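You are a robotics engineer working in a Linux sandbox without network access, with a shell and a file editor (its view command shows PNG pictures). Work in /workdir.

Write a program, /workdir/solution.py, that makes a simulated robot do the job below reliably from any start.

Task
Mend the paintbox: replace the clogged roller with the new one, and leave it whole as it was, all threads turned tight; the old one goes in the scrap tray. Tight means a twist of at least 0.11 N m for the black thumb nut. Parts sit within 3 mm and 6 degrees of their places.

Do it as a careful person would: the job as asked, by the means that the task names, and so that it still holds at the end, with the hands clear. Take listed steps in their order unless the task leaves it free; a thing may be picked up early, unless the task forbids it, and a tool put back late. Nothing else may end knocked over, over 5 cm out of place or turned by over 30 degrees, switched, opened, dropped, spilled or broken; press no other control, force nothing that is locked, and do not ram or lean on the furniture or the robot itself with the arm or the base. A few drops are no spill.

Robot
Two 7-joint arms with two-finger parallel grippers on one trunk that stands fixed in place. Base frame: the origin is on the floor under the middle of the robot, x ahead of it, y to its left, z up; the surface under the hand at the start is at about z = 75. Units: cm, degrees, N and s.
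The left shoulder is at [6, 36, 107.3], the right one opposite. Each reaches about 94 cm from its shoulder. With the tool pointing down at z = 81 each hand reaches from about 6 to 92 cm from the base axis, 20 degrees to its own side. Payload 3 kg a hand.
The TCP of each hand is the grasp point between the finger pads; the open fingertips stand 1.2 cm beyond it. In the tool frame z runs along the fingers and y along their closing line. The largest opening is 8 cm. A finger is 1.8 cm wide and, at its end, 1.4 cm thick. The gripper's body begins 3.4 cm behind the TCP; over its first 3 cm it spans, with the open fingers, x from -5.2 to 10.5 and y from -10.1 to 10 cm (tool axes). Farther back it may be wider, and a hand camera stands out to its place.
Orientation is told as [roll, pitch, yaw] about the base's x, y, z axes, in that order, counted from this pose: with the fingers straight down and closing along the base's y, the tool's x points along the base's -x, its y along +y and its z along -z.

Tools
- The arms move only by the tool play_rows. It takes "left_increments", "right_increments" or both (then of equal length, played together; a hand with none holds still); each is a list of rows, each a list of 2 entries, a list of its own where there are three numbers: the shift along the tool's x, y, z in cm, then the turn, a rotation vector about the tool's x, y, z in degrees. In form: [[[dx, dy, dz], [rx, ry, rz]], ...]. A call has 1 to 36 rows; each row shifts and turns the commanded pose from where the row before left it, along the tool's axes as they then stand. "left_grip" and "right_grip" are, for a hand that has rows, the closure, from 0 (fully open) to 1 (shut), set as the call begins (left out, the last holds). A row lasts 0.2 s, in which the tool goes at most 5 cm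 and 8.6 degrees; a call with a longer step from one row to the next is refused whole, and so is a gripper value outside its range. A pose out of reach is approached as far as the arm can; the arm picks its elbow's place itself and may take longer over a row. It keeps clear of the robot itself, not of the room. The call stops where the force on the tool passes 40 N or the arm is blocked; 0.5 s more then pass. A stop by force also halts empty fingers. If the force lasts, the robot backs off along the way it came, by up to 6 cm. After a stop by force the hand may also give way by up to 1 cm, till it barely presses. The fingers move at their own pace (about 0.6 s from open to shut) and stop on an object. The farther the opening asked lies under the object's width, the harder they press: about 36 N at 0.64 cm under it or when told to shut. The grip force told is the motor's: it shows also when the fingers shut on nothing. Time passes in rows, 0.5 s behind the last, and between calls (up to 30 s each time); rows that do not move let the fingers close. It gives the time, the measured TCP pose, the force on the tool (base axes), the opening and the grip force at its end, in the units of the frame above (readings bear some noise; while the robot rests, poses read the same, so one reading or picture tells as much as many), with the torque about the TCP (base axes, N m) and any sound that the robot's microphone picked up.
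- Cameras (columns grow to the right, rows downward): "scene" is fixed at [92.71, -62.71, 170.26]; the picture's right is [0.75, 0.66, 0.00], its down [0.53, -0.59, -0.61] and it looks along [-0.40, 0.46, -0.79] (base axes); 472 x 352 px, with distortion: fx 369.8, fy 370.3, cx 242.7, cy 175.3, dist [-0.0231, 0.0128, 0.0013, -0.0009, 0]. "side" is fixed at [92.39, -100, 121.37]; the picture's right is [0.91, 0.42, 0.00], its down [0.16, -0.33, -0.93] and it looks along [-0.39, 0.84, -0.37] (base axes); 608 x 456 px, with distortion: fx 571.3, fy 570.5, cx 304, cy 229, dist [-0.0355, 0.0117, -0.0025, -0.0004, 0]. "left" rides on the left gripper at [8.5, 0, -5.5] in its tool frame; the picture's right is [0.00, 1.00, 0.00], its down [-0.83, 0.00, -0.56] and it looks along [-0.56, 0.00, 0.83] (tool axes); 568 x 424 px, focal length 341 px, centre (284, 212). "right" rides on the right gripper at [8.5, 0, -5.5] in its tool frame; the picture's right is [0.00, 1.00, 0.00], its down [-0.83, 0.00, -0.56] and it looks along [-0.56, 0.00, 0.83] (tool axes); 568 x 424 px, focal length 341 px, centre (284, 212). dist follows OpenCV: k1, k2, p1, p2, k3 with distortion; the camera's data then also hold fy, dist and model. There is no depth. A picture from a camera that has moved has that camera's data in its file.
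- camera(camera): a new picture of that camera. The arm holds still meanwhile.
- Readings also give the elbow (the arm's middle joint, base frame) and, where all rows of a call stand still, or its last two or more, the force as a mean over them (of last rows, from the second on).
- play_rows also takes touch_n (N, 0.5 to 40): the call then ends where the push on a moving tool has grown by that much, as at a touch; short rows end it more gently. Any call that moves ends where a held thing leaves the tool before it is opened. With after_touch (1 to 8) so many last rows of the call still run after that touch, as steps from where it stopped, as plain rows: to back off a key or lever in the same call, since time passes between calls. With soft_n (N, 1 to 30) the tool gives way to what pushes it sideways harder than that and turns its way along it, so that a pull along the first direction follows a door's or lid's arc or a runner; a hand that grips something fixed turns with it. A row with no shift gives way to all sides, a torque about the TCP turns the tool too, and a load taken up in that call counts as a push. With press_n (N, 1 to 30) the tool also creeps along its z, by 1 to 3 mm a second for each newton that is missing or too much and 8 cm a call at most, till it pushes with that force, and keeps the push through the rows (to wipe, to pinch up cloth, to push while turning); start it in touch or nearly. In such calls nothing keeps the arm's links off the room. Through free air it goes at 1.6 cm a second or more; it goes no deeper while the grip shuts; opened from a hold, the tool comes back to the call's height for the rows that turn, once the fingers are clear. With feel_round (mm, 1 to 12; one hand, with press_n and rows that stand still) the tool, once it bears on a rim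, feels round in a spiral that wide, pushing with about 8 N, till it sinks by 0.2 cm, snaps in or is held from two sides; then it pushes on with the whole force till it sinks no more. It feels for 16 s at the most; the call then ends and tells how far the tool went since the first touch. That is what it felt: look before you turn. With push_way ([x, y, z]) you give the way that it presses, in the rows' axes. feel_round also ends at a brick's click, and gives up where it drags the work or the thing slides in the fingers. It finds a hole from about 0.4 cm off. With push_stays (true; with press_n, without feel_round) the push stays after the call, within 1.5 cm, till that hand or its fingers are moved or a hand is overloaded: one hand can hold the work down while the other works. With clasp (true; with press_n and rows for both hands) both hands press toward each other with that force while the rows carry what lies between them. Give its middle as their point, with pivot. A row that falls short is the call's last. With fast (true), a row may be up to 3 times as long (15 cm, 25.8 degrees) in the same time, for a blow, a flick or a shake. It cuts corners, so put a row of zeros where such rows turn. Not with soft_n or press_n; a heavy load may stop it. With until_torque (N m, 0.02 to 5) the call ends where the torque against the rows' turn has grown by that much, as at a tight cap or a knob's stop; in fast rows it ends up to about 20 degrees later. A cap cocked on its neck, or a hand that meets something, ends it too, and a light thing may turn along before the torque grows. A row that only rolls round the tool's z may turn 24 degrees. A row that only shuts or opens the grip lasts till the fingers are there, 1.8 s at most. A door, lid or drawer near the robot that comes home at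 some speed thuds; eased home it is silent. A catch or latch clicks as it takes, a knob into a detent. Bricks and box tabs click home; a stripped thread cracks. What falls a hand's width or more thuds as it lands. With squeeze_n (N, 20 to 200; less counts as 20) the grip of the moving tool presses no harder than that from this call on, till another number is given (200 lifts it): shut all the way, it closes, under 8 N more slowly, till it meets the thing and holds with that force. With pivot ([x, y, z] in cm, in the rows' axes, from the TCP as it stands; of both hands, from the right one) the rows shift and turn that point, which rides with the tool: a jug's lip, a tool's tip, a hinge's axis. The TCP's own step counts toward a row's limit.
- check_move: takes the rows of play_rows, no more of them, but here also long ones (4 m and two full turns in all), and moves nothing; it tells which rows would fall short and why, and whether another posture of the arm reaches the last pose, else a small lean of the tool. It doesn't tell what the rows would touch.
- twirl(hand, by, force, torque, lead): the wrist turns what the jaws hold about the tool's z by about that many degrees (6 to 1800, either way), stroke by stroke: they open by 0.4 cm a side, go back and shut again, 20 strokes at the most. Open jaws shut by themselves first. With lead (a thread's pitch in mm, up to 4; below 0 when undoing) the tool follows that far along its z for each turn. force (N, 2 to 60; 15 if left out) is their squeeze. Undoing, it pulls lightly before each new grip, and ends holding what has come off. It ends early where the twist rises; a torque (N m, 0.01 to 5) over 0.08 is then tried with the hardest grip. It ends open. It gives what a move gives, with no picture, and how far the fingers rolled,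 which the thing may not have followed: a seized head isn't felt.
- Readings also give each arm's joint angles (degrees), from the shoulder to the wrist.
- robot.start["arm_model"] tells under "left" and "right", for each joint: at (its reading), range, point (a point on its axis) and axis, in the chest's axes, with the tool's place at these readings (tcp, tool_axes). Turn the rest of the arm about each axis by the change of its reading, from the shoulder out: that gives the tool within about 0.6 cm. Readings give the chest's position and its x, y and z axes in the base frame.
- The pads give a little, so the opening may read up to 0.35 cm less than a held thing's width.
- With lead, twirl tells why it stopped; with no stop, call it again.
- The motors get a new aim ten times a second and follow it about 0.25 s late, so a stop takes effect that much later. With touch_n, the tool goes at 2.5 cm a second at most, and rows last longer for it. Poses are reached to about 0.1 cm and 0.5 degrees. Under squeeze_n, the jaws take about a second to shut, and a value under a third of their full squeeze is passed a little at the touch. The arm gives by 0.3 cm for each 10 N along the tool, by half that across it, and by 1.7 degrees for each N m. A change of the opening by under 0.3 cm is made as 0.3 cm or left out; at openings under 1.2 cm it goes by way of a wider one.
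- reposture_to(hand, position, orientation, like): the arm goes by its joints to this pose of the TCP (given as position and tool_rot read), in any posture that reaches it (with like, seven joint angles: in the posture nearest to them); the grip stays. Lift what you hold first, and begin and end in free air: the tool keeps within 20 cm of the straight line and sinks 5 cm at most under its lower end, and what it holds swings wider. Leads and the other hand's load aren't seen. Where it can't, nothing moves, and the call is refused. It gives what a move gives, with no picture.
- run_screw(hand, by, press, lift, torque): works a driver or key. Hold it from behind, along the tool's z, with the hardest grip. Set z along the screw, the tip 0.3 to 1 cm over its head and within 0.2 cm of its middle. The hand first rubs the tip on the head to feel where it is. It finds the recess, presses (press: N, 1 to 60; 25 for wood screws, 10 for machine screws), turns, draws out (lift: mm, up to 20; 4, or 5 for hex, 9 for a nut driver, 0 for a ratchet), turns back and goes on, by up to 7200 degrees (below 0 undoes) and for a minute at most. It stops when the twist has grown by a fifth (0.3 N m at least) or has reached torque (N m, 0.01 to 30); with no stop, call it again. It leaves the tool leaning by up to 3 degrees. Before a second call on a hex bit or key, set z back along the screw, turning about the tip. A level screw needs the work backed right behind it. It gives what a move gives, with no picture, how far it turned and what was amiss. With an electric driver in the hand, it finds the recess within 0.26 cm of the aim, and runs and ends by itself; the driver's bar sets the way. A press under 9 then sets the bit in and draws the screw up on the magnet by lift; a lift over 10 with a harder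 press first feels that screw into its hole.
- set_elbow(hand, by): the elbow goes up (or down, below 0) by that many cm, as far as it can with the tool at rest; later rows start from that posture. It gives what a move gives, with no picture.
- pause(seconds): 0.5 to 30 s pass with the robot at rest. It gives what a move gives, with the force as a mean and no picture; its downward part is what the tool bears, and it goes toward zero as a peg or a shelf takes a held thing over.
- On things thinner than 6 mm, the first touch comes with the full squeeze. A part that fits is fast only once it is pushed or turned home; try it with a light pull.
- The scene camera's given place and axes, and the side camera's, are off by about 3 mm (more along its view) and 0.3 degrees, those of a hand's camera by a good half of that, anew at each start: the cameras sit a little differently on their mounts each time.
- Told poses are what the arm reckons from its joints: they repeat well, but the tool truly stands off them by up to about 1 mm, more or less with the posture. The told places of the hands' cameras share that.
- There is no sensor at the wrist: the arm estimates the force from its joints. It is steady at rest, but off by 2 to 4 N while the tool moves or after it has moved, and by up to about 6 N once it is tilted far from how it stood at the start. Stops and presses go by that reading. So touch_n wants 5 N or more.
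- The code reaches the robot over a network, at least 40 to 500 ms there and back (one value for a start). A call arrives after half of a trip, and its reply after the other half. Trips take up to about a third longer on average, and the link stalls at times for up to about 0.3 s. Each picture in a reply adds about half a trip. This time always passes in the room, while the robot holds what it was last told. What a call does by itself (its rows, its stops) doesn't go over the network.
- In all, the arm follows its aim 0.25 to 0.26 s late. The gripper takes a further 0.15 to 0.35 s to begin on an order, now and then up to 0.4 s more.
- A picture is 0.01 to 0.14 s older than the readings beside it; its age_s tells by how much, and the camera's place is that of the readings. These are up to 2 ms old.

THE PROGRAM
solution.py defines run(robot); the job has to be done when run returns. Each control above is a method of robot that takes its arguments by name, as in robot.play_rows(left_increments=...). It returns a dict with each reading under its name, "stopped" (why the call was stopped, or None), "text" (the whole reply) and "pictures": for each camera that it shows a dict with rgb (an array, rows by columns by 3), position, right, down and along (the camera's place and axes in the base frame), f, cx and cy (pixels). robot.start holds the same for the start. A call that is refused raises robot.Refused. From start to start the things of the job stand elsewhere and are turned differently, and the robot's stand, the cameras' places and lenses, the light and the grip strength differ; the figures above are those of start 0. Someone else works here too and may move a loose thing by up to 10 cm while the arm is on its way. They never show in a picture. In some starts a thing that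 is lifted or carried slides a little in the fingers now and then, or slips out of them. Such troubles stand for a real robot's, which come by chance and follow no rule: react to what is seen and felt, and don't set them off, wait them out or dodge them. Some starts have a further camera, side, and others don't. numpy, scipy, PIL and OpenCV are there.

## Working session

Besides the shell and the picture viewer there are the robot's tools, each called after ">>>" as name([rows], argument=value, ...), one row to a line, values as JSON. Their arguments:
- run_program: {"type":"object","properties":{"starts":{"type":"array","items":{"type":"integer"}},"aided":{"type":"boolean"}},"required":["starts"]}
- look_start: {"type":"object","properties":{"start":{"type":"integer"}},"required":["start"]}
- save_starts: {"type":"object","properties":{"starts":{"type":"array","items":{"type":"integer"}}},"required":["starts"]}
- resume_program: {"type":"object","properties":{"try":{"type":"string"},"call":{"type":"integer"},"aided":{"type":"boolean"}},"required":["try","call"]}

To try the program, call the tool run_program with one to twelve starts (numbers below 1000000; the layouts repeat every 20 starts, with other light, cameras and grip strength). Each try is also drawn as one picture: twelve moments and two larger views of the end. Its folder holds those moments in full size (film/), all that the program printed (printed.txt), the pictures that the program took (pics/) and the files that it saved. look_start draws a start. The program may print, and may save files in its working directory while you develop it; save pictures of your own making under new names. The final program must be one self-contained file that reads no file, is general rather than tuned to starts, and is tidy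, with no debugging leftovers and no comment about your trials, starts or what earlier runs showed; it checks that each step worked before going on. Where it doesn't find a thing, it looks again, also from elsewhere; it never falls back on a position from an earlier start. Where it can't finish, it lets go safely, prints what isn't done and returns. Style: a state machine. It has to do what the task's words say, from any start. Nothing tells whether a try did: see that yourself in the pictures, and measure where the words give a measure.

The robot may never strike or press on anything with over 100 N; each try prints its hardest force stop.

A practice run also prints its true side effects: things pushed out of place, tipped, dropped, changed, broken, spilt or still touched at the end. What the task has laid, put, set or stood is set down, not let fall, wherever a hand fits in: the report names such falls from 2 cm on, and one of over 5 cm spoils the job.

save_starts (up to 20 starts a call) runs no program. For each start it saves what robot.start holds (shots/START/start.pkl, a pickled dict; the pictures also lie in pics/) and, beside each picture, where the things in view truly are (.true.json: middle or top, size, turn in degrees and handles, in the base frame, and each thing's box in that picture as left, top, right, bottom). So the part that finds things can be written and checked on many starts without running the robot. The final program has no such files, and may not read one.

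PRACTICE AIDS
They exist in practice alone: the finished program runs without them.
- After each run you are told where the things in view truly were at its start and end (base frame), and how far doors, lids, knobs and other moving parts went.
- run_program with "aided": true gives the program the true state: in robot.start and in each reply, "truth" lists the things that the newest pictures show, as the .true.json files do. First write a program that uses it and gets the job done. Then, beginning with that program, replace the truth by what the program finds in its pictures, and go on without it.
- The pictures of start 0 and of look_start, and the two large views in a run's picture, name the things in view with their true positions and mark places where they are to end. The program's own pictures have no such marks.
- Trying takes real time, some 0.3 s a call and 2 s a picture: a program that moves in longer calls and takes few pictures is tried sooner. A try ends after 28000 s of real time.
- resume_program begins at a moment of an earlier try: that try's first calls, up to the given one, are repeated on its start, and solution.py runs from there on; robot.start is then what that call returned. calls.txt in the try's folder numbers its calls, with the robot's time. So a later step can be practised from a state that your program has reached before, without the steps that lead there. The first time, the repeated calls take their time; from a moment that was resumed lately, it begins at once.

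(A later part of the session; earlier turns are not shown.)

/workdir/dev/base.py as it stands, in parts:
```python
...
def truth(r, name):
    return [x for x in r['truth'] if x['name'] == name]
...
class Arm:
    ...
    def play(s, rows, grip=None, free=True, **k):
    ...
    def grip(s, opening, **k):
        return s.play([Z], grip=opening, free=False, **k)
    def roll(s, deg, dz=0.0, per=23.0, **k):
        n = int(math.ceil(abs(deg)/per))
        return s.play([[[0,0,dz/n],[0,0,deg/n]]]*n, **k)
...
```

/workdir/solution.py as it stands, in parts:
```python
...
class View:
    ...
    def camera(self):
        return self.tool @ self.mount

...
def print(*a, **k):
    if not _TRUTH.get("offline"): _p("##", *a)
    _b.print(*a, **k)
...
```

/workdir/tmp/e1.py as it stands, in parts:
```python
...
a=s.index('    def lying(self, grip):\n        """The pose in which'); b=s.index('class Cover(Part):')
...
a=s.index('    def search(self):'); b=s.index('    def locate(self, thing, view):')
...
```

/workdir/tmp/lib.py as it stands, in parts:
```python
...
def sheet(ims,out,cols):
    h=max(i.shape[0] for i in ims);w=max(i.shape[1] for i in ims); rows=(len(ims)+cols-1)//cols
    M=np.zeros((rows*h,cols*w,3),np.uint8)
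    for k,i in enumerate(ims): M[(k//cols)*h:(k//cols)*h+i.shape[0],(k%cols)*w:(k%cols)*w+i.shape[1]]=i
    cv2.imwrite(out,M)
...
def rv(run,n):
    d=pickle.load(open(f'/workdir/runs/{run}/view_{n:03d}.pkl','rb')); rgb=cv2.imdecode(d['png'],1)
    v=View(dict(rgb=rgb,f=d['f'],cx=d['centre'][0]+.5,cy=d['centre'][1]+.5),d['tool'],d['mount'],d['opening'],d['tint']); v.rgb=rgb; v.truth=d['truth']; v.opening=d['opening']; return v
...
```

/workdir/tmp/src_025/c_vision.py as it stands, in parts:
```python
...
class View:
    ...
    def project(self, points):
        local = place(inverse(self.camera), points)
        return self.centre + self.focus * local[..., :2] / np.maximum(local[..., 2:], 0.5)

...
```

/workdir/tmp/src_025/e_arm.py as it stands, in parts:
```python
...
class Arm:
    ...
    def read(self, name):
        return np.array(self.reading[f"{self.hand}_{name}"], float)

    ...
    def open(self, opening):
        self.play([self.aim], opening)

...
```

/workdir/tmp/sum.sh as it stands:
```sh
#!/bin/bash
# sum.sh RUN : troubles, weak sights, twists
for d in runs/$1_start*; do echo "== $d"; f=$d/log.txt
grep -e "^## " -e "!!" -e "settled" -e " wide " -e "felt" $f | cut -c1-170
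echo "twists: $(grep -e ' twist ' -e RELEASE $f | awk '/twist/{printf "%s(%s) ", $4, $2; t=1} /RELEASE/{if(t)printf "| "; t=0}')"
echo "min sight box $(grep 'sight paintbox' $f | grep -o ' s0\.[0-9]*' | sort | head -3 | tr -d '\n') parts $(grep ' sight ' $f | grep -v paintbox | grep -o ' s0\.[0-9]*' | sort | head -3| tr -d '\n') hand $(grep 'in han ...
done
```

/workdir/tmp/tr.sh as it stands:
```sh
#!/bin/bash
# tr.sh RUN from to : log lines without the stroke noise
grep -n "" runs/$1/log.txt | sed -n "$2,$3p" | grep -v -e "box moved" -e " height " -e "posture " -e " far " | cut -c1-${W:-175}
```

>>> run_program(starts=[100,101,102,103,104,105,108,110,111,112])

```text
start 100: the program ran to its end; ended at 1217 s after 812 calls; force stops 0; side effects: none; picture: runs/026_start100/film.png
truly, at the start (base frame, cm): paintbox middle [48.9, 2.5, 77.8], turned 44.0 degrees; new roller middle [56.2, -17.4, 77.7], turned 81.0 degrees; roller cover middle [48.9, 2.5, 80.0], turned 44.0 degrees; black thumb nut middle [45.2, -1.1, 80.2], turned 44.0 degrees; black thumb nut middle [52.6, 6.2, 80.2], turned 44.0 degrees; clogged roller middle [48.9, 2.5, 78.4], turned 44.0 degrees; scrap tin top [39.8, 23.3, 75.4], turned -59.0 degrees; rivet press lever middle [72.8, 33.4, 103.9], turned to -0.0 degrees (shut 0.0, open 55.0); rivet press ram middle [69.0, 30.0, 89.5], slid to -0.0 (shut 0.0, open 2.6); roller rest middle [56.2, -17.4, 76.4], turned 81.0 degrees; leather patch middle [68.7, -10.3, 75.6], turned 105.0 degrees; leather patch middle [68.7, -10.5, 75.4], turned 107.0 degrees; leather patch middle [68.7, -10.5, 75.2], turned 107.0 degrees; leather patch middle [68.8, -10.1, 75.3], turned 104.0 degrees; leather patch middle [68.7, -10.2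, 75.1], turned 105.0 degrees; crooked brown whisker middle [60.9, 20.9, 75.6], turned 144.0 degrees
truly, at the end (base frame, cm): paintbox middle [48.9, 2.5, 77.8], turned 44.0 degrees; new roller middle [48.9, 2.5, 78.4], turned 44.0 degrees; roller cover middle [49.0, 2.5, 80.0], turned 44.0 degrees; black thumb nut middle [45.2, -1.2, 80.2], turned 22.0 degrees; black thumb nut middle [52.7, 6.1, 80.2], turned 90.0 degrees; clogged roller middle [39.8, 23.6, 77.0], turned 121.0 degrees; scrap tin top [39.8, 23.3, 75.4], turned -59.0 degrees; leaflet middle [42.7, -44.7, 88.3], turned -88.0 degrees; hot stamp lever middle [71.9, 57.6, 105.0], turned to -0.0 degrees (shut 0.0, open 55.0); rivet press lever middle [72.8, 33.4, 103.9], turned to -0.0 degrees (shut 0.0, open 55.0)
truly, parts that move: rivet press lever turns from 0 (shut) to 55 (open) degrees: -0 at the start, -0 to -0 on the way, -0 at the end; rivet press ram slides from 0 (shut) to 26 (open) mm: -0 at the start, -0 to -0 on the way, -0 at the end; hot stamp lever turns from 0 (shut) to 55 (open) degrees: -0 at the start, -0 to -0 on the way, -0 at the end
Trouble in state lift: stopped in row 5 (left hand): the held thing left the tool; the commanded pose is now the measured one
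The paintbox is mended.

start 101: the program ran to its end; ended at 842 s after 473 calls; force stops 0; side effects: none; picture: runs/026_start101/film.png
truly, at the start (base frame, cm): paintbox middle [35.5, 9.0, 77.8], turned 72.0 degrees; new roller middle [55.7, -1.5, 77.7], turned 95.0 degrees; roller cover middle [35.5, 9.0, 80.0], turned 72.0 degrees; black thumb nut middle [33.9, 4.1, 80.2], turned 72.0 degrees; black thumb nut middle [37.1, 14.0, 80.2], turned 72.0 degrees; clogged roller middle [35.5, 9.0, 78.4], turned 72.0 degrees; scrap tin top [41.9, 29.9, 75.4], turned -85.0 degrees; rivet press ram middle [69.0, 40.0, 89.5], slid to -0.0 (shut 0.0, open 2.6); rivet press lever middle [72.8, 43.4, 103.9], turned to -0.0 degrees (shut 0.0, open 55.0); scrap tray middle [41.9, 29.9, 76.4], turned -85.0 degrees; brown whisker middle [58.8, 30.5, 75.6], turned -62.0 degrees; roller rest middle [55.7, -1.5, 76.4], turned 95.0 degrees; crooked brown whisker middle [60.9, 30.9, 75.6], turned 144.0 degrees; brown nose middle [60.1, 28.1, 75.5], turned 96.0 degrees; brown cat holder middle [59.3, 28.0, 75.3], turned 96.0 degrees; brown whisker middle [59.4, 25.5, 75.6], turned 74.0 degrees
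truly, at the end (base frame, cm): paintbox middle [35.4, 9.0, 77.8], turned 72.0 degrees; new roller middle [55.7, -1.5, 77.7], turned 95.0 degrees; roller cover middle [44.4, 5.2, 76.0], turned 89.0 degrees; black thumb nut middle [52.5, 17.5, 75.7], turned 127.0 degrees; black thumb nut middle [52.5, 9.9, 75.7], turned 36.0 degrees; clogged roller middle [35.4, 9.0, 78.4], turned 72.0 degrees; scrap tin top [41.9, 29.9, 75.4], turned -85.0 degrees; leaflet middle [38.9, -31.1, 88.3], turned -91.0 degrees; roller rest middle [55.7, -1.5, 76.4], turned 95.0 degrees
truly, parts that move: rivet press ram slides from 0 (shut) to 26 (open) mm: -0 at the start, -0 to -0 on the way, -0 at the end; rivet press lever turns from 0 (shut) to 55 (open) degrees: -0 at the start, -0 to -0 on the way, -0 at the end
Trouble in state set_down: stopped in row 7 (left hand): the held thing left the tool; the commanded pose is now the measured one
Trouble in state carry: stopped in row 13 (left hand): the held thing left the tool; the commanded pose is now the measured one
Trouble in state carry: stopped in row 4 (left hand): the held thing left the tool; the commanded pose is now the measured one
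Trouble in state plan: neither arm has room to move the cover
Trouble in state plan: neither arm has room to move the cover
Trouble in state plan: neither arm has room to move the cover
Trouble in state plan: neither arm has room to move the cover
Trouble in state plan: neither arm has room to move the cover
Trouble in state plan: neither arm has room to move the cover
Trouble in state plan: neither arm has room to move the cover
Trouble in state plan: neither arm has room to move the cover
Trouble in state plan: neither arm has room to move the cover
Trouble in state plan: neither arm has room to move the cover
Trouble in state plan: neither arm has room to move the cover
Trouble in state plan: neither arm has room to move the cover
Trouble in state plan: neither arm has room to move the cover
Trouble in state plan: neither arm has room to move the cover
Trouble in state plan: neither arm has room to move the cover
Trouble in state plan: neither arm has room to move the cover
Trouble in state plan: neither arm has room to move the cover
Trouble in state plan: neither arm has room to move the cover
Trouble in state plan: neither arm has room to move the cover
Trouble in state plan: neither arm has room to move the cover
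Trouble in state plan: neither arm has room to move the cover
Trouble in state plan: neither arm has room to move the cover
Trouble in state plan: neither arm has room to move the cover
Trouble in state plan: neither arm has room to move the cover
Trouble in state plan: neither arm has room to move the cover
Trouble in state plan: neither arm has room to move the cover
Trouble in state plan: neither arm has room to move the cover
Trouble in state plan: neither arm has room to move the cover
Not finished. Still to be done: the cover, the clogged roller, the new roller

start 102: the program ran to its end; ended at 1019 s after 647 calls; force stops 0; side effects: none; picture: runs/026_start102/film.png
truly, at the start (base frame, cm): paintbox middle [47.2, 4.0, 77.8], turned 101.0 degrees; new roller middle [52.8, -11.7, 77.7], turned 90.0 degrees; roller cover middle [47.2, 4.0, 80.0], turned 101.0 degrees; black thumb nut middle [48.2, -1.1, 80.2], turned 101.0 degrees; black thumb nut middle [46.2, 9.1, 80.2], turned 101.0 degrees; clogged roller middle [47.2, 4.0, 78.4], turned 101.0 degrees; scrap tin top [35.2, 23.3, 75.4], turned -102.0 degrees; rivet press ram middle [69.0, 35.0, 89.5], slid to -0.0 (shut 0.0, open 2.6); rivet press lever middle [72.8, 38.4, 103.9], turned to -0.0 degrees (shut 0.0, open 55.0); brown whisker middle [58.8, 25.4, 75.6], turned -62.0 degrees; brown nose middle [60.1, 23.1, 75.5], turned 96.0 degrees; brown whisker middle [59.4, 20.5, 75.6], turned 74.0 degrees; crooked brown whisker middle [60.9, 25.9, 75.6], turned 144.0 degrees; brown cat holder middle [59.4, 23.0, 75.3], turned 96.0 degrees; brown whisker middle [61.3, 20.7, 75.6], turned -62.0 degrees; scrap tray middle [35.2, 23.3, 76.4], turned -102.0 degrees
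truly, at the end (base frame, cm): paintbox middle [47.2, 3.9, 77.8], turned 101.0 degrees; new roller middle [47.1, 3.9, 78.4], turned 101.0 degrees; roller cover middle [47.2, 4.0, 80.0], turned 101.0 degrees; black thumb nut middle [48.1, -1.2, 80.2], turned 74.0 degrees; black thumb nut middle [46.2, 9.0, 80.2], turned 137.0 degrees; clogged roller middle [34.9, 23.2, 77.0], turned -148.0 degrees; scrap tin top [35.2, 23.3, 75.4], turned -102.0 degrees; leaflet middle [41.1, -40.9, 88.3], turned -86.0 degrees; rivet press lever middle [72.8, 38.4, 103.9], turned to -0.0 degrees (shut 0.0, open 55.0)
truly, parts that move: rivet press ram slides from 0 (shut) to 26 (open) mm: -0 at the start, -0 to -0 on the way, -0 at the end; rivet press lever turns from 0 (shut) to 55 (open) degrees: -0 at the start, -0 to -0 on the way, -0 at the end; hot stamp lever turns from 0 (shut) to 55 (open) degrees: -0 at the start, -0 to -0 on the way, -0 at the end
The paintbox is mended.

start 103: the program ran to its end; ended at 967 s after 694 calls; force stops 0; side effects: none; picture: runs/026_start103/film.png
truly, at the start (base frame, cm): paintbox middle [44.7, -5.4, 77.8], turned 78.0 degrees; new roller middle [56.6, -15.7, 77.7], turned 69.0 degrees; roller cover middle [44.7, -5.4, 80.0], turned 78.0 degrees; black thumb nut middle [43.7, -10.5, 80.2], turned 78.0 degrees; black thumb nut middle [45.7, -0.3, 80.2], turned 78.0 degrees; clogged roller middle [44.7, -5.4, 78.4], turned 78.0 degrees; scrap tin top [44.7, 14.5, 75.4], turned -76.0 degrees; rivet press lever middle [72.8, 28.4, 103.9], turned to -0.0 degrees (shut 0.0, open 55.0); rivet press ram middle [69.0, 25.0, 89.5], slid to -0.0 (shut 0.0, open 2.6); brown whisker middle [58.8, 15.5,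 75.6], turned -62.0 degrees; brown nose middle [60.1, 13.1, 75.5], turned 96.0 degrees; crooked brown whisker middle [60.9, 15.9, 75.6], turned 144.0 degrees; brown whisker middle [59.4, 10.5, 75.6], turned 74.0 degrees; brown cat holder middle [59.3, 13.0, 75.3], turned 96.0 degrees; brown whisker middle [61.3, 10.7, 75.6], turned -62.0 degrees; scrap tray middle [44.7, 14.5, 76.4], turned -76.0 degrees
truly, at the end (base frame, cm): paintbox middle [44.6, -5.4, 77.8], turned 78.0 degrees; new roller middle [44.6, -5.5, 78.4], turned 78.0 degrees; roller cover middle [44.6, -5.3, 80.0], turned 78.0 degrees; black thumb nut middle [43.6, -10.5, 80.2], turned 175.0 degrees; black thumb nut middle [45.7, -0.3, 80.2], turned 176.0 degrees; clogged roller middle [45.0, 14.8, 77.0], turned 14.0 degrees; scrap tin top [44.7, 14.5, 75.4], turned -76.0 degrees; leaflet middle [40.3, -50.7, 88.3], turned -88.0 degrees; hot stamp lever middle [71.9, 52.6, 105.0], turned to -0.0 degrees (shut 0.0, open 55.0)
truly, parts that move: rivet press lever turns from 0 (shut) to 55 (open) degrees: -0 at the start, -0 to -0 on the way, -0 at the end; rivet press ram slides from 0 (shut) to 26 (open) mm: -0 at the start, -0 to -0 on the way, -0 at the end; hot stamp lever turns from 0 (shut) to 55 (open) degrees: -0 at the start, -0 to -0 on the way, -0 at the end
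The paintbox is mended.

start 104: the program ran to its end; ended at 1197 s after 767 calls; force stops 0; side effects: none; picture: runs/026_start104/film.png
truly, at the start (base frame, cm): paintbox middle [58.6, -9.8, 77.8], turned 66.0 degrees; new roller middle [66.6, -28.2, 77.7], turned 101.0 degrees; roller cover middle [58.6, -9.8, 80.0], turned 66.0 degrees; black thumb nut middle [56.5, -14.6, 80.2], turned 66.0 degrees; black thumb nut middle [60.7, -5.1, 80.2], turned 66.0 degrees; clogged roller middle [58.6, -9.8, 78.4], turned 66.0 degrees; scrap tin top [48.5, 13.6, 75.4], turned -98.0 degrees; rivet press ram middle [79.0, 20.0, 89.5], slid to -0.0 (shut 0.0, open 2.6); rivet press lever middle [82.8, 23.4, 103.9], turned to -0.0 degrees (shut 0.0, open 55.0); brown whisker middle [68.8, 10.5, 75.6], turned -62.0 degrees; crooked brown whisker middle [70.9, 10.9, 75.6], turned 144.0 degrees; brown nose middle [70.1, 8.1, 75.5], turned 96.0 degrees; brown cat holder middle [69.3, 8.0, 75.3], turned 96.0 degrees; brown whisker middle [69.4, 5.5, 75.6], turned 74.0 degrees; brown whisker middle [71.3, 5.7, 75.6], turned -62.0 degrees; leaflet middle [50.2, -55.7, 88.3], turned -93.0 degrees
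truly, at the end (base frame, cm): paintbox middle [58.6, -9.7, 77.8], turned 65.0 degrees; new roller middle [58.5, -9.7, 78.4], turned 65.0 degrees; roller cover middle [58.7, -9.6, 80.0], turned 65.0 degrees; black thumb nut middle [56.4, -14.4, 80.2], turned 79.0 degrees; black thumb nut middle [60.8, -5.0, 80.2], turned 72.0 degrees; clogged roller middle [48.6, 13.8, 77.0], turned 37.0 degrees; scrap tin top [48.5, 13.6, 75.4], turned -98.0 degrees; leaflet middle [50.2, -55.7, 88.3], turned -93.0 degrees
truly, parts that move: rivet press ram slides from 0 (shut) to 26 (open) mm: -0 at the start, -0 to -0 on the way, -0 at the end; rivet press lever turns from 0 (shut) to 55 (open) degrees: -0 at the start, -0 to -0 on the way, -0 at the end; hot stamp lever turns from 0 (shut) to 55 (open) degrees: -0 at the start, -0 to -0 on the way, -0 at the end
The paintbox is mended.

start 105: the program ran to its end; ended at 1059 s after 637 calls; force stops 0; side effects: none; picture: runs/026_start105/film.png
truly, at the start (base frame, cm): paintbox middle [52.9, 1.9, 77.8], turned 95.0 degrees; new roller middle [64.0, -10.8, 77.7], turned 102.0 degrees; roller cover middle [52.9, 1.9, 80.0], turned 95.0 degrees; black thumb nut middle [53.4, -3.3, 80.2], turned 95.0 degrees; black thumb nut middle [52.4, 7.1, 80.2], turned 95.0 degrees; clogged roller middle [52.9, 1.9, 78.4], turned 95.0 degrees; scrap tin top [49.6, 24.3, 75.4], turned -70.0 degrees; scrap tray middle [49.6, 24.3, 76.4], turned -70.0 degrees; brown whisker middle [68.8, 25.5, 75.6], turned -62.0 degrees; brown whisker middle [69.4, 20.5, 75.6], turned 74.0 degrees; brown nose middle [70.1, 23.1, 75.5], turned 96.0 degrees; brown cat holder middle [69.3, 23.0, 75.3], turned 96.0 degrees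; crooked brown whisker middle [70.9, 25.9, 75.6], turned 144.0 degrees; brown whisker middle [71.3, 20.7, 75.6], turned -62.0 degrees; rivet press ram middle [79.0, 35.0, 89.5], slid to -0.0 (shut 0.0, open 2.6); leaflet middle [54.0, -41.5, 88.3], turned -91.0 degrees
truly, at the end (base frame, cm): paintbox middle [52.9, 1.9, 77.8], turned 95.0 degrees; new roller middle [52.8, 1.8, 78.4], turned 95.0 degrees; roller cover middle [52.9, 1.9, 80.0], turned 96.0 degrees; black thumb nut middle [53.4, -3.3, 80.2], turned 131.0 degrees; black thumb nut middle [52.4, 7.1, 80.2], turned 112.0 degrees; clogged roller middle [49.7, 24.5, 77.0], turned 19.0 degrees; scrap tin top [49.6, 24.3, 75.4], turned -70.0 degrees; leaflet middle [54.0, -41.5, 88.3], turned -91.0 degrees
truly, parts that move: rivet press ram slides from 0 (shut) to 26 (open) mm: -0 at the start, -0 to -0 on the way, -0 at the end; rivet press lever turns from 0 (shut) to 55 (open) degrees: -0 at the start, -0 to -0 on the way, -0 at the end
The paintbox is mended.

start 108: the program ran to its end; ended at 8452 s after 6812 calls; force stops 0; side effects: none; picture: runs/026_start108/film.png
truly, at the start (base frame, cm): paintbox middle [63.9, -11.5, 77.8], turned 109.0 degrees; new roller middle [67.4, -26.1, 77.7], turned 85.0 degrees; roller cover middle [63.9, -11.5, 80.0], turned 109.0 degrees; black thumb nut middle [65.5, -16.4, 80.2], turned 109.0 degrees; black thumb nut middle [62.2, -6.6, 80.2], turned 109.0 degrees; clogged roller middle [63.9, -11.5, 78.4], turned 109.0 degrees; scrap tin top [48.9, 10.6, 75.4], turned -129.0 degrees; scrap tray middle [48.9, 10.6, 76.4], turned -129.0 degrees; rivet press ram middle [79.0, 20.0, 89.5], slid to -0.0 (shut 0.0, open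 2.6); rivet press lever middle [82.8, 23.4, 103.9], turned to -0.0 degrees (shut 0.0, open 55.0); roller rest middle [67.4, -26.1, 76.4], turned 85.0 degrees; brown whisker middle [68.8, 10.4, 75.6], turned -62.0 degrees; crooked brown whisker middle [70.9, 10.9, 75.6], turned 144.0 degrees; leaflet middle [51.7, -54.5, 88.3], turned -83.0 degrees; brown nose middle [70.1, 8.1, 75.5], turned 96.0 degrees; brown cat holder middle [69.4, 8.0, 75.3], turned 96.0 degrees
truly, at the end (base frame, cm): paintbox middle [63.9, -11.3, 77.8], turned 108.0 degrees; new roller middle [63.8, -11.4, 78.4], turned 108.0 degrees; roller cover middle [64.0, -11.2, 80.0], turned 108.0 degrees; black thumb nut middle [65.5, -16.2, 80.2], turned 93.0 degrees; black thumb nut middle [62.2, -6.3, 80.2], turned 104.0 degrees; clogged roller middle [48.9, 11.1, 77.0], turned 6.0 degrees; scrap tin top [48.9, 10.6, 75.4], turned -129.0 degrees; brown whisker middle [69.4, 5.5, 75.6], turned 74.0 degrees; brown whisker middle [71.3, 5.7, 75.6], turned -62.0 degrees; brown nose middle [70.1, 8.1, 75.5], turned 96.0 degrees; brown cat holder middle [69.4, 8.0, 75.3], turned 96.0 degrees; memo pad middle [78.8, -4.4, 75.4], turned 136.0 degrees; pattern sheet middle [78.8, -5.4, 75.0], its own corners [[85.2, -5.1, 75.2], [80.6, 0.7, 75.0], [72.3, -5.8, 75.0], [76.9, -11.6, 75.0]], 100% lying open; brown whisker middle [68.8, 10.4, 75.6], turned -62.0 degrees; crooked brown whisker middle [70.9, 10.9, 75.6], turned 144.0 degrees; roller rest middle [67.4, -26.1, 76.4], turned 85.0 degrees
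truly, parts that move: rivet press ram slides from 0 (shut) to 26 (open) mm: -0 at the start, -0 to -0 on the way, -0 at the end; rivet press lever turns from 0 (shut) to 55 (open) degrees: -0 at the start, -0 to -0 on the way, -0 at the end; hot stamp lever turns from 0 (shut) to 55 (open) degrees: -0 at the start, -0 to -0 on the way, -0 at the end
Trouble in state carry: stopped in row 10 (left hand): the held thing left the tool; the commanded pose is now the measured one
Trouble in state set_on_stud: the second nut slides over the thread, so it is upside down
Trouble in state lift: stopped in row 3 (left hand): the held thing left the tool; the commanded pose is now the measured one
Trouble in state tighten: the second nut doesn't get tight
Trouble in state tighten: the second nut doesn't get tight
Trouble in state tighten: the second nut doesn't get tight
Trouble in state tighten: the second nut doesn't get tight
Trouble in state tighten: the second nut doesn't get tight
Trouble in state tighten: the second nut doesn't get tight
Trouble in state tighten: the second nut doesn't get tight
Trouble in state tighten: the second nut doesn't get tight
Trouble in state tighten: the second nut doesn't get tight
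Trouble in state tighten: the second nut doesn't get tight
Trouble in state tighten: the second nut doesn't get tight
Trouble in state tighten: the second nut doesn't get tight
Trouble in state tighten: the second nut doesn't get tight
Trouble in state tighten: the second nut doesn't get tight
Trouble in state tighten: the second nut doesn't get tight
Trouble in state tighten: the second nut doesn't get tight
Trouble in state tighten: the second nut doesn't get tight
Trouble in state tighten: the second nut doesn't get tight
Trouble in state tighten: the second nut doesn't get tight
Trouble in state tighten: the second nut doesn't get tight
Trouble in state tighten: the second nut doesn't get tight
Trouble in state tighten: the second nut doesn't get tight
Trouble in state tighten: the second nut doesn't get tight
Trouble in state tighten: the second nut doesn't get tight
Trouble in state tighten: the second nut doesn't get tight
Trouble in state tighten: the second nut doesn't get tight
Trouble in state tighten: the second nut doesn't get tight
Trouble in state tighten: the second nut doesn't get tight
Not finished. Still to be done: the second nut

start 110: the program ran to its end; ended at 1077 s after 639 calls; force stops 0; side effects: none; picture: runs/026_start110/film.png
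truly, at the start (base frame, cm): paintbox middle [55.8, -4.1, 77.8], turned 79.0 degrees; new roller middle [51.4, -18.4, 77.7], turned 98.0 degrees; roller cover middle [55.8, -4.1, 80.0], turned 79.0 degrees; black thumb nut middle [54.8, -9.2, 80.2], turned 79.0 degrees; black thumb nut middle [56.8, 1.0, 80.2], turned 79.0 degrees; clogged roller middle [55.8, -4.1, 78.4], turned 79.0 degrees; scrap tin top [35.5, 9.1, 75.4], turned -101.0 degrees; rivet press lever middle [72.8, 28.4, 103.9], turned to -0.0 degrees (shut 0.0, open 55.0); rivet press ram middle [69.0, 25.0, 89.5], slid to -0.0 (shut 0.0, open 2.6); crooked brown whisker middle [60.9, 15.9, 75.6], turned 144.0 degrees; brown whisker middle [58.8, 15.5, 75.6], turned -62.0 degrees; brown nose middle [60.1, 13.1, 75.5], turned 96.0 degrees; brown cat holder middle [59.3, 13.0, 75.3], turned 96.0 degrees; brown whisker middle [61.3, 10.7, 75.6], turned -62.0 degrees; brown whisker middle [59.4, 10.5, 75.6], turned 74.0 degrees; hot stamp lever middle [71.9, 52.6, 105.0], turned to -0.0 degrees (shut 0.0, open 55.0)
truly, at the end (base frame, cm): paintbox middle [55.8, -3.9, 77.8], turned 79.0 degrees; new roller middle [55.7, -3.8, 78.4], turned 79.0 degrees; roller cover middle [55.8, -3.9, 80.0], turned 79.0 degrees; black thumb nut middle [54.8, -9.0, 80.2], turned 58.0 degrees; black thumb nut middle [56.8, 1.2, 80.2], turned 88.0 degrees; clogged roller middle [35.6, 9.2, 77.0], turned -11.0 degrees; scrap tin top [35.5, 9.1, 75.4], turned -101.0 degrees; leaflet middle [42.1, -51.1, 88.3], turned -94.0 degrees; hot stamp lever middle [71.9, 52.6, 105.0], turned to -0.0 degrees (shut 0.0, open 55.0)
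truly, parts that move: rivet press lever turns from 0 (shut) to 55 (open) degrees: -0 at the start, -0 to -0 on the way, -0 at the end; rivet press ram slides from 0 (shut) to 26 (open) mm: -0 at the start, -0 to -0 on the way, -0 at the end; hot stamp lever turns from 0 (shut) to 55 (open) degrees: -0 at the start, -0 to -0 on the way, -0 at the end
The paintbox is mended.

start 111: the program ran to its end; ended at 1165 s after 779 calls; force stops 0; side effects: none; picture: runs/026_start111/film.png
truly, at the start (base frame, cm): paintbox middle [57.4, -17.8, 77.8], turned 107.0 degrees; new roller middle [71.1, -20.3, 77.7], turned 79.0 degrees; roller cover middle [57.4, -17.8, 80.0], turned 107.0 degrees; black thumb nut middle [58.9, -22.8, 80.2], turned 107.0 degrees; black thumb nut middle [55.9, -12.8, 80.2], turned 107.0 degrees; clogged roller middle [57.4, -17.8, 78.4], turned 107.0 degrees; scrap tin top [58.9, 14.8, 75.4], turned -83.0 degrees; scrap tray middle [58.9, 14.8, 76.4], turned -83.0 degrees; leaflet middle [55.9, -56.3, 88.3], turned -94.0 degrees; brown whisker middle [73.8, 10.4, 75.6], turned -62.0 degrees; rivet press ram middle [84.0, 20.0, 89.5], slid to -0.0 (shut 0.0, open 2.6); brown whisker middle [74.4, 5.5, 75.6], turned 74.0 degrees; brown cat holder middle [74.4, 8.0, 75.3], turned 96.0 degrees; crooked brown whisker middle [75.9, 10.9, 75.6], turned 144.0 degrees; rivet press lever middle [87.8, 23.4, 103.9], turned to -0.0 degrees (shut 0.0, open 55.0); brown whisker middle [76.3, 5.7, 75.6], turned -62.0 degrees
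truly, at the end (base frame, cm): paintbox middle [57.4, -17.9, 77.8], turned 108.0 degrees; new roller middle [57.3, -17.9, 78.4], turned 108.0 degrees; roller cover middle [57.4, -17.9, 80.0], turned 108.0 degrees; black thumb nut middle [58.9, -22.8, 80.2], turned -111.0 degrees; black thumb nut middle [55.8, -12.9, 80.2], turned 117.0 degrees; clogged roller middle [58.8, 14.9, 77.0], turned 97.0 degrees; scrap tin top [58.9, 14.8, 75.4], turned -83.0 degrees; leaflet middle [55.9, -56.3, 88.3], turned -94.0 degrees
truly, parts that move: rivet press ram slides from 0 (shut) to 26 (open) mm: -0 at the start, -0 to -0 on the way, -0 at the end; rivet press lever turns from 0 (shut) to 55 (open) degrees: -0 at the start, -0 to -0 on the way, -0 at the end
Trouble in state approach: the second nut isn't where it was
The paintbox is mended.

start 112: the program ran to its end; ended at 1158 s after 725 calls; force stops 1, the hardest at 40 N; side effects: none; picture: runs/026_start112/film.png
truly, at the start (base frame, cm): paintbox middle [39.2, 6.6, 77.8], turned 116.0 degrees; new roller middle [54.2, -3.9, 77.7], turned 99.0 degrees; roller cover middle [39.2, 6.6, 80.0], turned 116.0 degrees; black thumb nut middle [41.6, 1.9, 80.2], turned 116.0 degrees; black thumb nut middle [36.9, 11.2, 80.2], turned 116.0 degrees; clogged roller middle [39.2, 6.6, 78.4], turned 116.0 degrees; scrap tin top [39.8, 28.8, 75.4], turned -116.0 degrees; rivet press ram middle [69.0, 35.0, 89.5], slid to -0.0 (shut 0.0, open 2.6); rivet press lever middle [72.8, 38.4, 103.9], turned to -0.0 degrees (shut 0.0, open 55.0); scrap tray middle [39.8, 28.8, 76.4], turned -116.0 degrees; nylon mallet middle [64.3, 46.3, 77.0], turned -1.0 degrees; brown whisker middle [58.8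, 25.4, 75.6], turned -62.0 degrees; roller rest middle [54.2, -3.9, 76.4], turned 99.0 degrees; crooked brown whisker middle [60.9, 25.9, 75.6], turned 144.0 degrees; brown nose middle [60.1, 23.1, 75.5], turned 96.0 degrees; brown cat holder middle [59.4, 23.0, 75.3], turned 96.0 degrees
truly, at the end (base frame, cm): paintbox middle [39.2, 6.6, 77.8], turned 116.0 degrees; new roller middle [39.2, 6.6, 78.4], turned 116.0 degrees; roller cover middle [39.2, 6.7, 80.0], turned 116.0 degrees; black thumb nut middle [41.5, 2.0, 80.2], turned -166.0 degrees; black thumb nut middle [36.9, 11.3, 80.2], turned -73.0 degrees; clogged roller middle [39.5, 28.7, 77.0], turned -161.0 degrees; scrap tin top [39.8, 28.8, 75.4], turned -116.0 degrees; leaflet middle [40.0, -38.7, 88.3], turned -95.0 degrees; rivet press lever middle [72.8, 38.4, 103.9], turned to -0.0 degrees (shut 0.0, open 55.0)
truly, parts that move: rivet press ram slides from 0 (shut) to 26 (open) mm: -0 at the start, -0 to -0 on the way, -0 at the end; rivet press lever turns from 0 (shut) to 55 (open) degrees: -0 at the start, -0 to -0 on the way, -0 at the end
Trouble in state set_down: stopped in row 17 (left hand): the force on the tool passed its limit at 40 N (the readings are from after the stop); the commanded pose is now the measured one
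The paintbox is mended.
```

```bash
cd /workdir; tmp/sum.sh 026 | grep -e "^==" -e "^twists" -e "^min" | cut -c1-330
```

```text
== runs/026_start100
twists: 0.15(-0.034) 0.18(-0.033) | 0.08(-0.158) 0.10(-0.160) 0.10(-0.158) 0.12(-0.171) 0.16(-0.158) | 
min sight box  s0.72 s0.75 s0.76 parts  s0.80 s0.81 s0.87 hand  s0.61 s0.65 s0.67 height  s0.74 s0.74 s0.75 boxh  s0.71 s0.71 seated  s0.76 s0.88 gauge 0.68 0.69  tray  m0.79 m0.79
== runs/026_start101
twists: 
min sight box  s0.85 s0.88 s0.89 parts  s0.81 s0.87 s0.92 hand  s0.76 s0.84 s0.84 height  s0.85 s0.85 s0.86 boxh  s0.83 s0.85 seated  gauge 0.81 0.83  tray 
== runs/026_start102
twists: 0.26(0.031) 0.17(0.031) | 0.13(0.025) 0.22(0.036) | 
min sight box  s0.74 s0.80 s0.82 parts  s0.84 s0.85 s0.86 hand  s0.72 s0.74 s0.75 height  s0.69 s0.71 s0.73 boxh  s0.70 s0.70 seated  s0.84 s0.90 gauge 0.66 0.8  tray  m0.72 m0.76
== runs/026_start103
twists: 0.14(0.019) 0.17(0.024) | 0.10(0.032) 0.02(0.031) 0.13(0.021) 0.12(-0.005) 0.11(0.018) | 
min sight box  s0.81 s0.84 s0.85 parts  s0.83 s0.85 s0.88 hand  s0.72 s0.75 s0.76 height  s0.81 s0.83 s0.84 boxh  s0.80 s0.82 seated  s0.83 s0.92 gauge 0.82 0.84  tray  m0.76 m0.77
== runs/026_start104
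twists: 0.14(-0.068) 0.07(-0.069) 0.04(-0.090) 0.05(-0.081) 0.12(-0.084) 0.11(-0.083) 0.16(-0.085) | 0.20(0.043) 0.15(0.040) | 
min sight box  s0.75 s0.75 s0.76 parts  s0.83 s0.83 s0.85 hand  s0.72 s0.72 s0.73 height  s0.76 s0.77 s0.77 boxh  s0.55 s0.55 seated  s0.86 s0.88 gauge 0.74 0.79  tray  m0.71 m0.74
== runs/026_start105
twists: 0.18(-0.029) 0.21(-0.029) | 0.15(-0.008) 0.15(-0.010) | 
min sight box  s0.76 s0.82 s0.83 parts  s0.81 s0.85 s0.86 hand  s0.50 s0.59 s0.70 height  s0.82 s0.83 s0.84 boxh  s0.81 s0.81 seated  s0.83 s0.90 gauge 0.71 0.83  tray  m0.69 m0.67
== runs/026_start108
twists: 0.08(0.016) 0.17(0.003) | 0.01(0.041) -0.01(0.046) -0.03(0.001) 0.00(0.005) -0.02(0.047) 0.01(0.036) 0.01(0.029) 0.01(0.023) 0.00(-0.045) -0.03(-0.053) -0.01(-0.048) 0.00(-0.038) 0.02(-0.059) -0.04(-0.050) 0.00(-0.041) 0.02(-0.037) 0.01(-0.082) -0.06(-0.071) -0.08(-0.081) -0.00(-0.076) -0.04(-0.045) 0.00(-0.000) -0.00(-0
min sight box  s0.76 s0.77 s0.77 parts  s0.66 s0.77 s0.78 hand  s0.60 s0.65 s0.66 height  s0.54 s0.63 s0.63 boxh  s0.63 s0.66 seated  s0.80 s0.87 gauge 0.68 0.77  tray  m0.84 m0.88
== runs/026_start110
twists: 0.12(-0.020) 0.13(-0.024) | 0.17(-0.027) 0.15(-0.024) | 
min sight box  s0.78 s0.80 s0.82 parts  s0.76 s0.82 s0.87 hand  s0.50 s0.59 s0.60 height  s0.80 s0.81 s0.81 boxh  s0.77 s0.80 seated  s0.82 s0.90 gauge 0.67 0.81  tray  m0.69 m0.72
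== runs/026_start111
twists: 0.12(0.013) 0.09(0.017) 0.25(0.014) | 0.19(0.013) 0.11(0.012) | 
min sight box  s0.71 s0.77 s0.77 parts  s0.13 s0.78 s0.79 hand  s0.57 s0.63 s0.69 height  s0.70 s0.71 s0.74 boxh  s0.75 s0.76 seated  s0.83 s0.89 gauge 0.8 0.81  tray  m0.80 m0.77
== runs/026_start112
twists: 0.15(0.006) 0.08(-0.002) | 0.09(0.042) 0.11(0.031) 0.13(0.038) 0.10(0.031) | 
min sight box  s0.78 s0.83 s0.84 parts  s0.76 s0.79 s0.85 hand  s0.64 s0.71 s0.74 height  s0.67 s0.69 s0.69 boxh  s0.76 s0.78 seated  s0.86 s0.93 gauge 0.76 0.79  tray  m0.86 m0.84
```

```bash
cd /workdir && n=$(grep -n "passed its limit" runs/026_start112/log.txt | head -1 | cut -d: -f1); tmp/tr.sh 026_start112 $((n-14)) $((n+14)); echo; n=$(grep -n "doesn't get tight" runs/026_start108/log.txt | head -1 | cut -d: -f1); sed -n "$((n-45)),$((n))p" runs/026_start108/log.txt | grep -v -e "box moved" -e " height second" | cut -c1-170
```

```text
79:239 LIFT second nut left
80:    v26 in hand second nut [36.83, 11.1, 83.79] yaw -138.4 s0.71 c0.89 v0.72 m0.67 grip [0.0, -0.0, 0.702] [0.1, 0.0, 0.0] 
81:243 CARRY second nut left
82:    v27 in hand second nut [49.99, 20.02, 77.59] yaw -45.1 s0.85 c0.38 v0.71 m0.52 grip [-0.0, -0.002, 0.713] [0.1, 0.0, 0.0] 
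83:251 SET_DOWN second nut left
84:    over err [-0.04, 0.03, 1.81] [-0.1, -0.3, 0.2] F [-1.1, -0.7, 0.1] open 2.11 J [-49.0, 48.0, 60.0, 136.0, -73.0, 43.0, 23.0]
85:    !! 256.5 stopped in row 17 (left hand): the force on the tool passed its limit at 40 N (the readings are from after the stop); the commanded pose is now the measured on
86:## Trouble in state set_down: stopped in row 17 (left hand): the force on the tool passed its limit at 40 N (the readings are from after the stop); the commanded pose is no
87:256 RECOVER second nut left
88:260 CARRY second nut left
89:    v28 in hand second nut [55.06, 12.54, 77.71] yaw -89.9 s0.81 c0.90 v0.71 m0.77 grip [-0.0, -0.003, 0.719] [0.1, 0.0, 0.0] 
90:267 SET_DOWN second nut left
91:    over err [-0.06, -0.02, 1.69] [-0.2, -0.2, 0.0] F [-1.6, -1.1, 1.0] open 2.11 J [-38.0, 59.0, 62.0, 121.0, -73.0, 52.0, -20.0]
92:    down err [-0.03, -0.03, 0.01] [-0.2, -0.2, 0.1] F [-1.1, -0.9, 1.7] open 2.11 J [-37.0, 61.0, 60.0, 120.0, -75.0, 52.0, -19.0]
93:272 RELEASE second nut left
94:    v29 sight second nut [54.89, 12.47, 75.7] yaw -90.0 s0.90 c0.34 v1.00 m0.52  
95:276 CHOOSE second nut left
96:282 PLAN first nut left
97:    plan left room 3.2 joints [-35.0, 22.0, 78.0, 93.0, -8.0, 97.0, 46.0] stroke 270 cpu 34
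98:284 APPROACH first nut left
99:    v31 sight paintbox [39.09, 6.44, 74.99] yaw 116.3 s0.84 c0.72 v0.80 m0.71  

    over err [0.03, 0.02, 0.93] [-0.3, 0.0, 0.3] F [0.9, 1.5, 1.4] open 2.13 J [45.0, 46.0, -10.0, 88.0, 11.0, 47.0, -41.0]
    down err [-0.01, 0.12, -0.18] [-0.1, 0.3, 0.4] F [-2.4, 2.5, 2.3] open 2.13 J [45.0, 47.0, -10.0, 88.0, 11.0, 46.0, -41.0]
1271 BEGIN_TURNING second nut left
    stroke 270 -> 270
1273 SCREW second nut left
    turned 0 height 0.152
    turned 270 height 0.010
    turned 540 height 0.022
    turned 810 height 0.034
    turned 1080 height 0.044
1320 TIGHTEN second nut left
    height 0.041 twist 0.01 loaded -0.08
    height 0.046 twist -0.01 loaded -0.09
    height 0.001 twist -0.03 loaded -0.11
    height 0.005 twist 0.00 loaded -0.09
    height 0.047 twist -0.02 loaded -0.11
    height 0.036 twist 0.01 loaded -0.11
    height 0.029 twist 0.01 loaded -0.11
    height 0.023 twist 0.01 loaded -0.12
## Trouble in state tighten: the second nut doesn't get tight
```

```bash
cd /workdir && tmp/sum.sh 018 | grep twists; grep -n -B8 -A22 -m1 TIGHTEN runs/026_start104/log.txt | grep -v -e "box moved" -e " height .* nut" | cut -c1-150; t=$(grep -m1 TIGHTEN runs/026_start104/log.txt | cut -d' ' -f1); awk -v t=$t '$2>t-12 && $2<t+3' runs/026_start104/calls.txt
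```

```text
twists: 0.13(-0.017) 0.12(-0.023) | 0.07(-0.055) 0.12(-0.055) 0.10(-0.030) 0.17(-0.047) | 
twists: 0.02(0.030) 0.15(0.030) 0.08(0.024) | -0.00(-0.008) 0.10(-0.006) 0.05(-0.015) -0.01(0.000) 0.11(0.005) 0.18(-0.012) | 
twists: 0.01(-0.068) 0.11(-0.071) 0.14(-0.074) | 0.10(-0.004) 0.09(0.010) 0.15(0.045) | 
274-    turned 1890 height -0.014
277-    turned 2160 height -0.023
280-    turned 2430 height -0.084
281:816 TIGHTEN first nut left
284-    height -0.068 twist 0.14 loaded 0.14
287-    height -0.069 twist 0.07 loaded 0.09
290-    height -0.090 twist 0.04 loaded 0.11
293-    height -0.081 twist 0.05 loaded 0.09
296-    height -0.084 twist 0.12 loaded 0.07
299-    height -0.083 twist 0.11 loaded 0.12
302-    height -0.085 twist 0.16 loaded 0.22
303-976 RELEASE first nut left
454 804.1 s play_rows
455 805.1 s play_rows
456 805.3 s camera
457 807.1 s play_rows
458 810.3 s play_rows
459 811.6 s play_rows
460 814.8 s play_rows
461 815.8 s play_rows
462 816.1 s camera
463 817.5 s play_rows
464 818.7 s play_rows
```

```bash
cd /workdir && cat > tmp/x.py <<'EOF'
exec(open('tmp/lib.py').read())
ims=[]
for n in (25,27):
    v=rv('026_start112',n); ims.append(np.ascontiguousarray(v.rgb[:,:,::-1]))
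v=rv('026_start112',30); ims.append(np.ascontiguousarray(v.rgb[:,:,::-1]))
for p in ([50,20,75],):
    q=v.project(np.array([p],float))[0]; cv2.circle(ims[-1],(int(q[0]),int(q[1])),8,(0,0,255),1)
sheet(ims[1:],'tmp/a.png',2)
EOF
python3 tmp/x.py; grep -e survey runs/026_start112/log.txt | cut -c1-120
```

```text
    v1 survey paintbox [39.17, 6.6, 75.0] yaw 116.5 s0.90 c0.73 v1.00 m0.77  
    v1 survey roller rest [54.0, -3.8, 75.0] yaw 98.4 s0.77 c0.54 v1.00 m0.56  
    v1 survey scrap tray [39.51, 28.92, 75.0] yaw -25.7 s0.87 c0.99 v1.00 m0.86  
    v1 survey leaflet [31.26, 14.67, 75.0] yaw 1.8 s0.38 c0.47 v0.95 m0.26  
    v1 survey press [68.97, 34.67, 75.0] yaw 0.0 s0.97 c0.69 v1.00 m0.80  
    v2 survey paintbox [39.02, 6.39, 75.0] yaw 116.7 s0.90 c0.91 v1.00 m0.86  
    v2 survey roller rest [53.99, -4.05, 75.0] yaw 99.3 s0.76 c0.69 v1.00 m0.63  
    v2 survey scrap tray [54.8, -3.37, 75.0] yaw 0.8 s0.62 c0.56 v1.00 m0.47  
    v2 survey leaflet [30.23, -38.04, 75.0] yaw -4.7 s0.87 c0.82 v0.74 m0.79  
```

View /workdir/tmp/a.png

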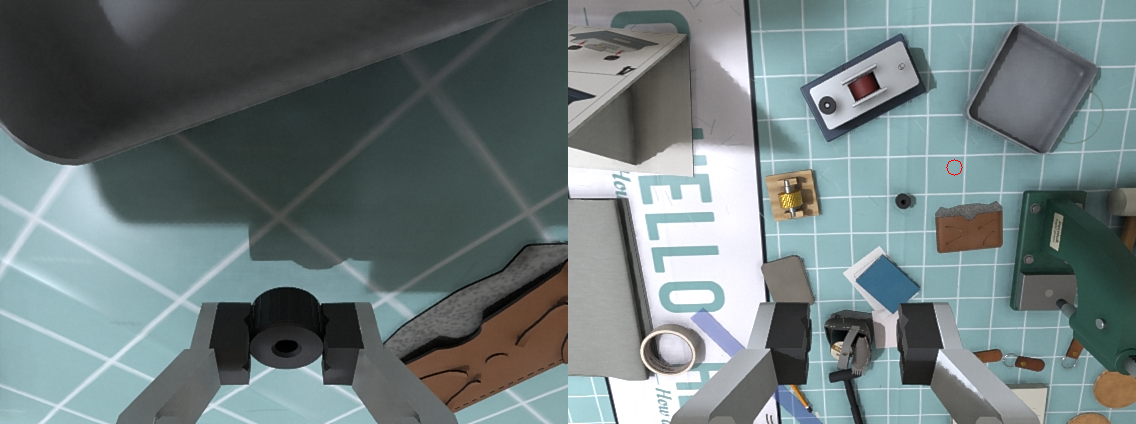

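```bash
cd /workdir && cat dev/base.py > solution.py; cat >> solution.py <<'EOF'

def run(robot):
    a = Arm(robot, 'left')
    def yaw():
        r = robot.camera(camera='left')
        n = min(truth(r, 'black thumb nut'), key=lambda t: np.linalg.norm(np.array(t['centre']) - a.p))
        return n['yaw'], truth(r, 'paintbox')[0]['yaw']
    def twist():
        out = []
        for _ in range(8):
            a.play([[[0,0,0],[0,0,2.5]]], free=False); out.append(a.r['left_ft_torque'][2])
        return np.array(out)
    def tight(sq):
        a.grip(0, squeeze_n=sq); g = a.r['left_grasp_force']
        a.roll(46); t0 = a.r['left_ft_torque'][2]; l = twist(); g2 = a.r['left_grasp_force']; a.grip(2.75); u = twist(); a.roll(-86)
        print('sq', sq, 'G', g, g2, 't0', t0, 'load %.3f free %.3f diff %.3f' % (l.mean(), u.mean(), l.mean()-u.mean()), 'yaw', yaw())
    print('start', yaw())
    for sq in (20, 20, 38, 38, 38, 50, 50, 200, 200): tight(sq)
    for k in range(8):
        a.grip(0, squeeze_n=200); a.roll(-4); t = a.r['left_ft_torque'][2]; a.grip(2.75); t2 = a.r['left_ft_torque'][2]; a.roll(4)
        print('back', t, t2, yaw())
EOF
```

```text
(no output)
```

>>> resume_program(try="026_start104", call=462, aided=true)

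```text
start 104: the program ran to its end; ended at 1051 s after 230 calls; force stops 0; side effects: none; picture: runs/027_start104/film.png
truly, at the start (base frame, cm): paintbox middle [58.6, -9.8, 77.8], turned 66.0 degrees; new roller middle [66.6, -28.2, 77.7], turned 101.0 degrees; roller cover middle [58.6, -9.8, 80.0], turned 66.0 degrees; black thumb nut middle [56.5, -14.6, 80.2], turned 66.0 degrees; black thumb nut middle [60.7, -5.1, 80.2], turned 66.0 degrees; clogged roller middle [58.6, -9.8, 78.4], turned 66.0 degrees; scrap tin top [48.5, 13.6, 75.4], turned -98.0 degrees; rivet press ram middle [79.0, 20.0, 89.5], slid to -0.0 (shut 0.0, open 2.6); rivet press lever middle [82.8, 23.4, 103.9], turned to -0.0 degrees (shut 0.0, open 55.0); brown whisker middle [68.8, 10.5, 75.6], turned -62.0 degrees; crooked brown whisker middle [70.9, 10.9, 75.6], turned 144.0 degrees; brown nose middle [70.1, 8.1, 75.5], turned 96.0 degrees; brown cat holder middle [69.3, 8.0, 75.3], turned 96.0 degrees; brown whisker middle [69.4, 5.5, 75.6], turned 74.0 degrees; brown whisker middle [71.3, 5.7, 75.6], turned -62.0 degrees; leaflet middle [50.2, -55.7, 88.3], turned -93.0 degrees
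truly, at the end (base frame, cm): paintbox middle [58.6, -9.8, 77.8], turned 66.0 degrees; new roller middle [58.6, -9.8, 78.4], turned 65.0 degrees; roller cover middle [58.7, -9.8, 80.0], turned 66.0 degrees; black thumb nut middle [56.5, -14.6, 80.2], turned 80.0 degrees; black thumb nut middle [44.9, 0.2, 75.7], turned 43.0 degrees; clogged roller middle [48.6, 13.8, 77.0], turned 37.0 degrees; scrap tin top [48.5, 13.6, 75.4], turned -98.0 degrees; roller rest middle [66.6, -28.2, 76.4], turned 101.0 degrees; leather patch middle [78.7, -20.3, 75.6], turned 105.0 degrees; leather patch middle [78.7, -20.5, 75.4], turned 107.0 degrees; leather patch middle [78.7, -20.5, 75.2], turned 107.0 degrees; pattern sheet middle [78.8, -5.4, 75.0], its own corners [[85.2, -5.1, 75.2], [80.6, 0.7, 75.0], [72.3, -5.8, 75.0], [76.9, -11.6, 75.0]], 100% lying open; memo pad middle [78.8, -4.3, 75.4], turned 136.0 degrees; brown cat holder middle [69.3, 8.0, 75.3], turned 96.0 degrees; scrap tray middle [48.5, 13.6, 76.4], turned -98.0 degrees; leather thread caddy middle [88.1, -10.5, 78.1], turned 90.0 degrees
truly, parts that move: rivet press ram slides from 0 (shut) to 26 (open) mm: -0 at the start, -0 to -0 on the way, -0 at the end; rivet press lever turns from 0 (shut) to 55 (open) degrees: -0 at the start, -0 to -0 on the way, -0 at the end; hot stamp lever turns from 0 (shut) to 55 (open) degrees: -0 at the start, -0 to -0 on the way, -0 at the end
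start (86.0, 66.0)
sq 20 G 17.4 17.4 t0 0.07 load 0.022 free -0.045 diff 0.068 yaw (86.0, 66.0)
sq 20 G 18.9 19.5 t0 0.0 load 0.154 free -0.010 diff 0.164 yaw (86.0, 66.0)
sq 38 G 32.8 33.2 t0 -0.05 load 0.020 free -0.036 diff 0.056 yaw (81.0, 66.0)
sq 38 G 33.0 33.3 t0 0.09 load 0.245 free 0.003 diff 0.243 yaw (81.0, 66.0)
sq 38 G 32.8 33.0 t0 0.12 load 0.160 free -0.034 diff 0.194 yaw (80.0, 66.0)
sq 50 G 33.3 32.4 t0 -0.06 load 0.179 free -0.085 diff 0.264 yaw (80.0, 66.0)
sq 50 G 32.5 32.8 t0 -0.03 load 0.120 free -0.029 diff 0.149 yaw (80.0, 65.0)
sq 200 G 32.9 32.9 t0 0.16 load 0.118 free 0.028 diff 0.090 yaw (79.0, 65.0)
sq 200 G 33.3 33.4 t0 0.18 load 0.092 free -0.055 diff 0.147 yaw (79.0, 65.0)
back -0.21 0.01 (79.0, 66.0)
back -0.27 -0.07 (79.0, 66.0)
back -0.17 -0.01 (80.0, 66.0)
back -0.15 0.04 (80.0, 66.0)
back -0.18 0.02 (80.0, 66.0)
back -0.1 0.01 (80.0, 66.0)
back -0.21 -0.01 (80.0, 66.0)
back -0.21 -0.02 (80.0, 66.0)
```

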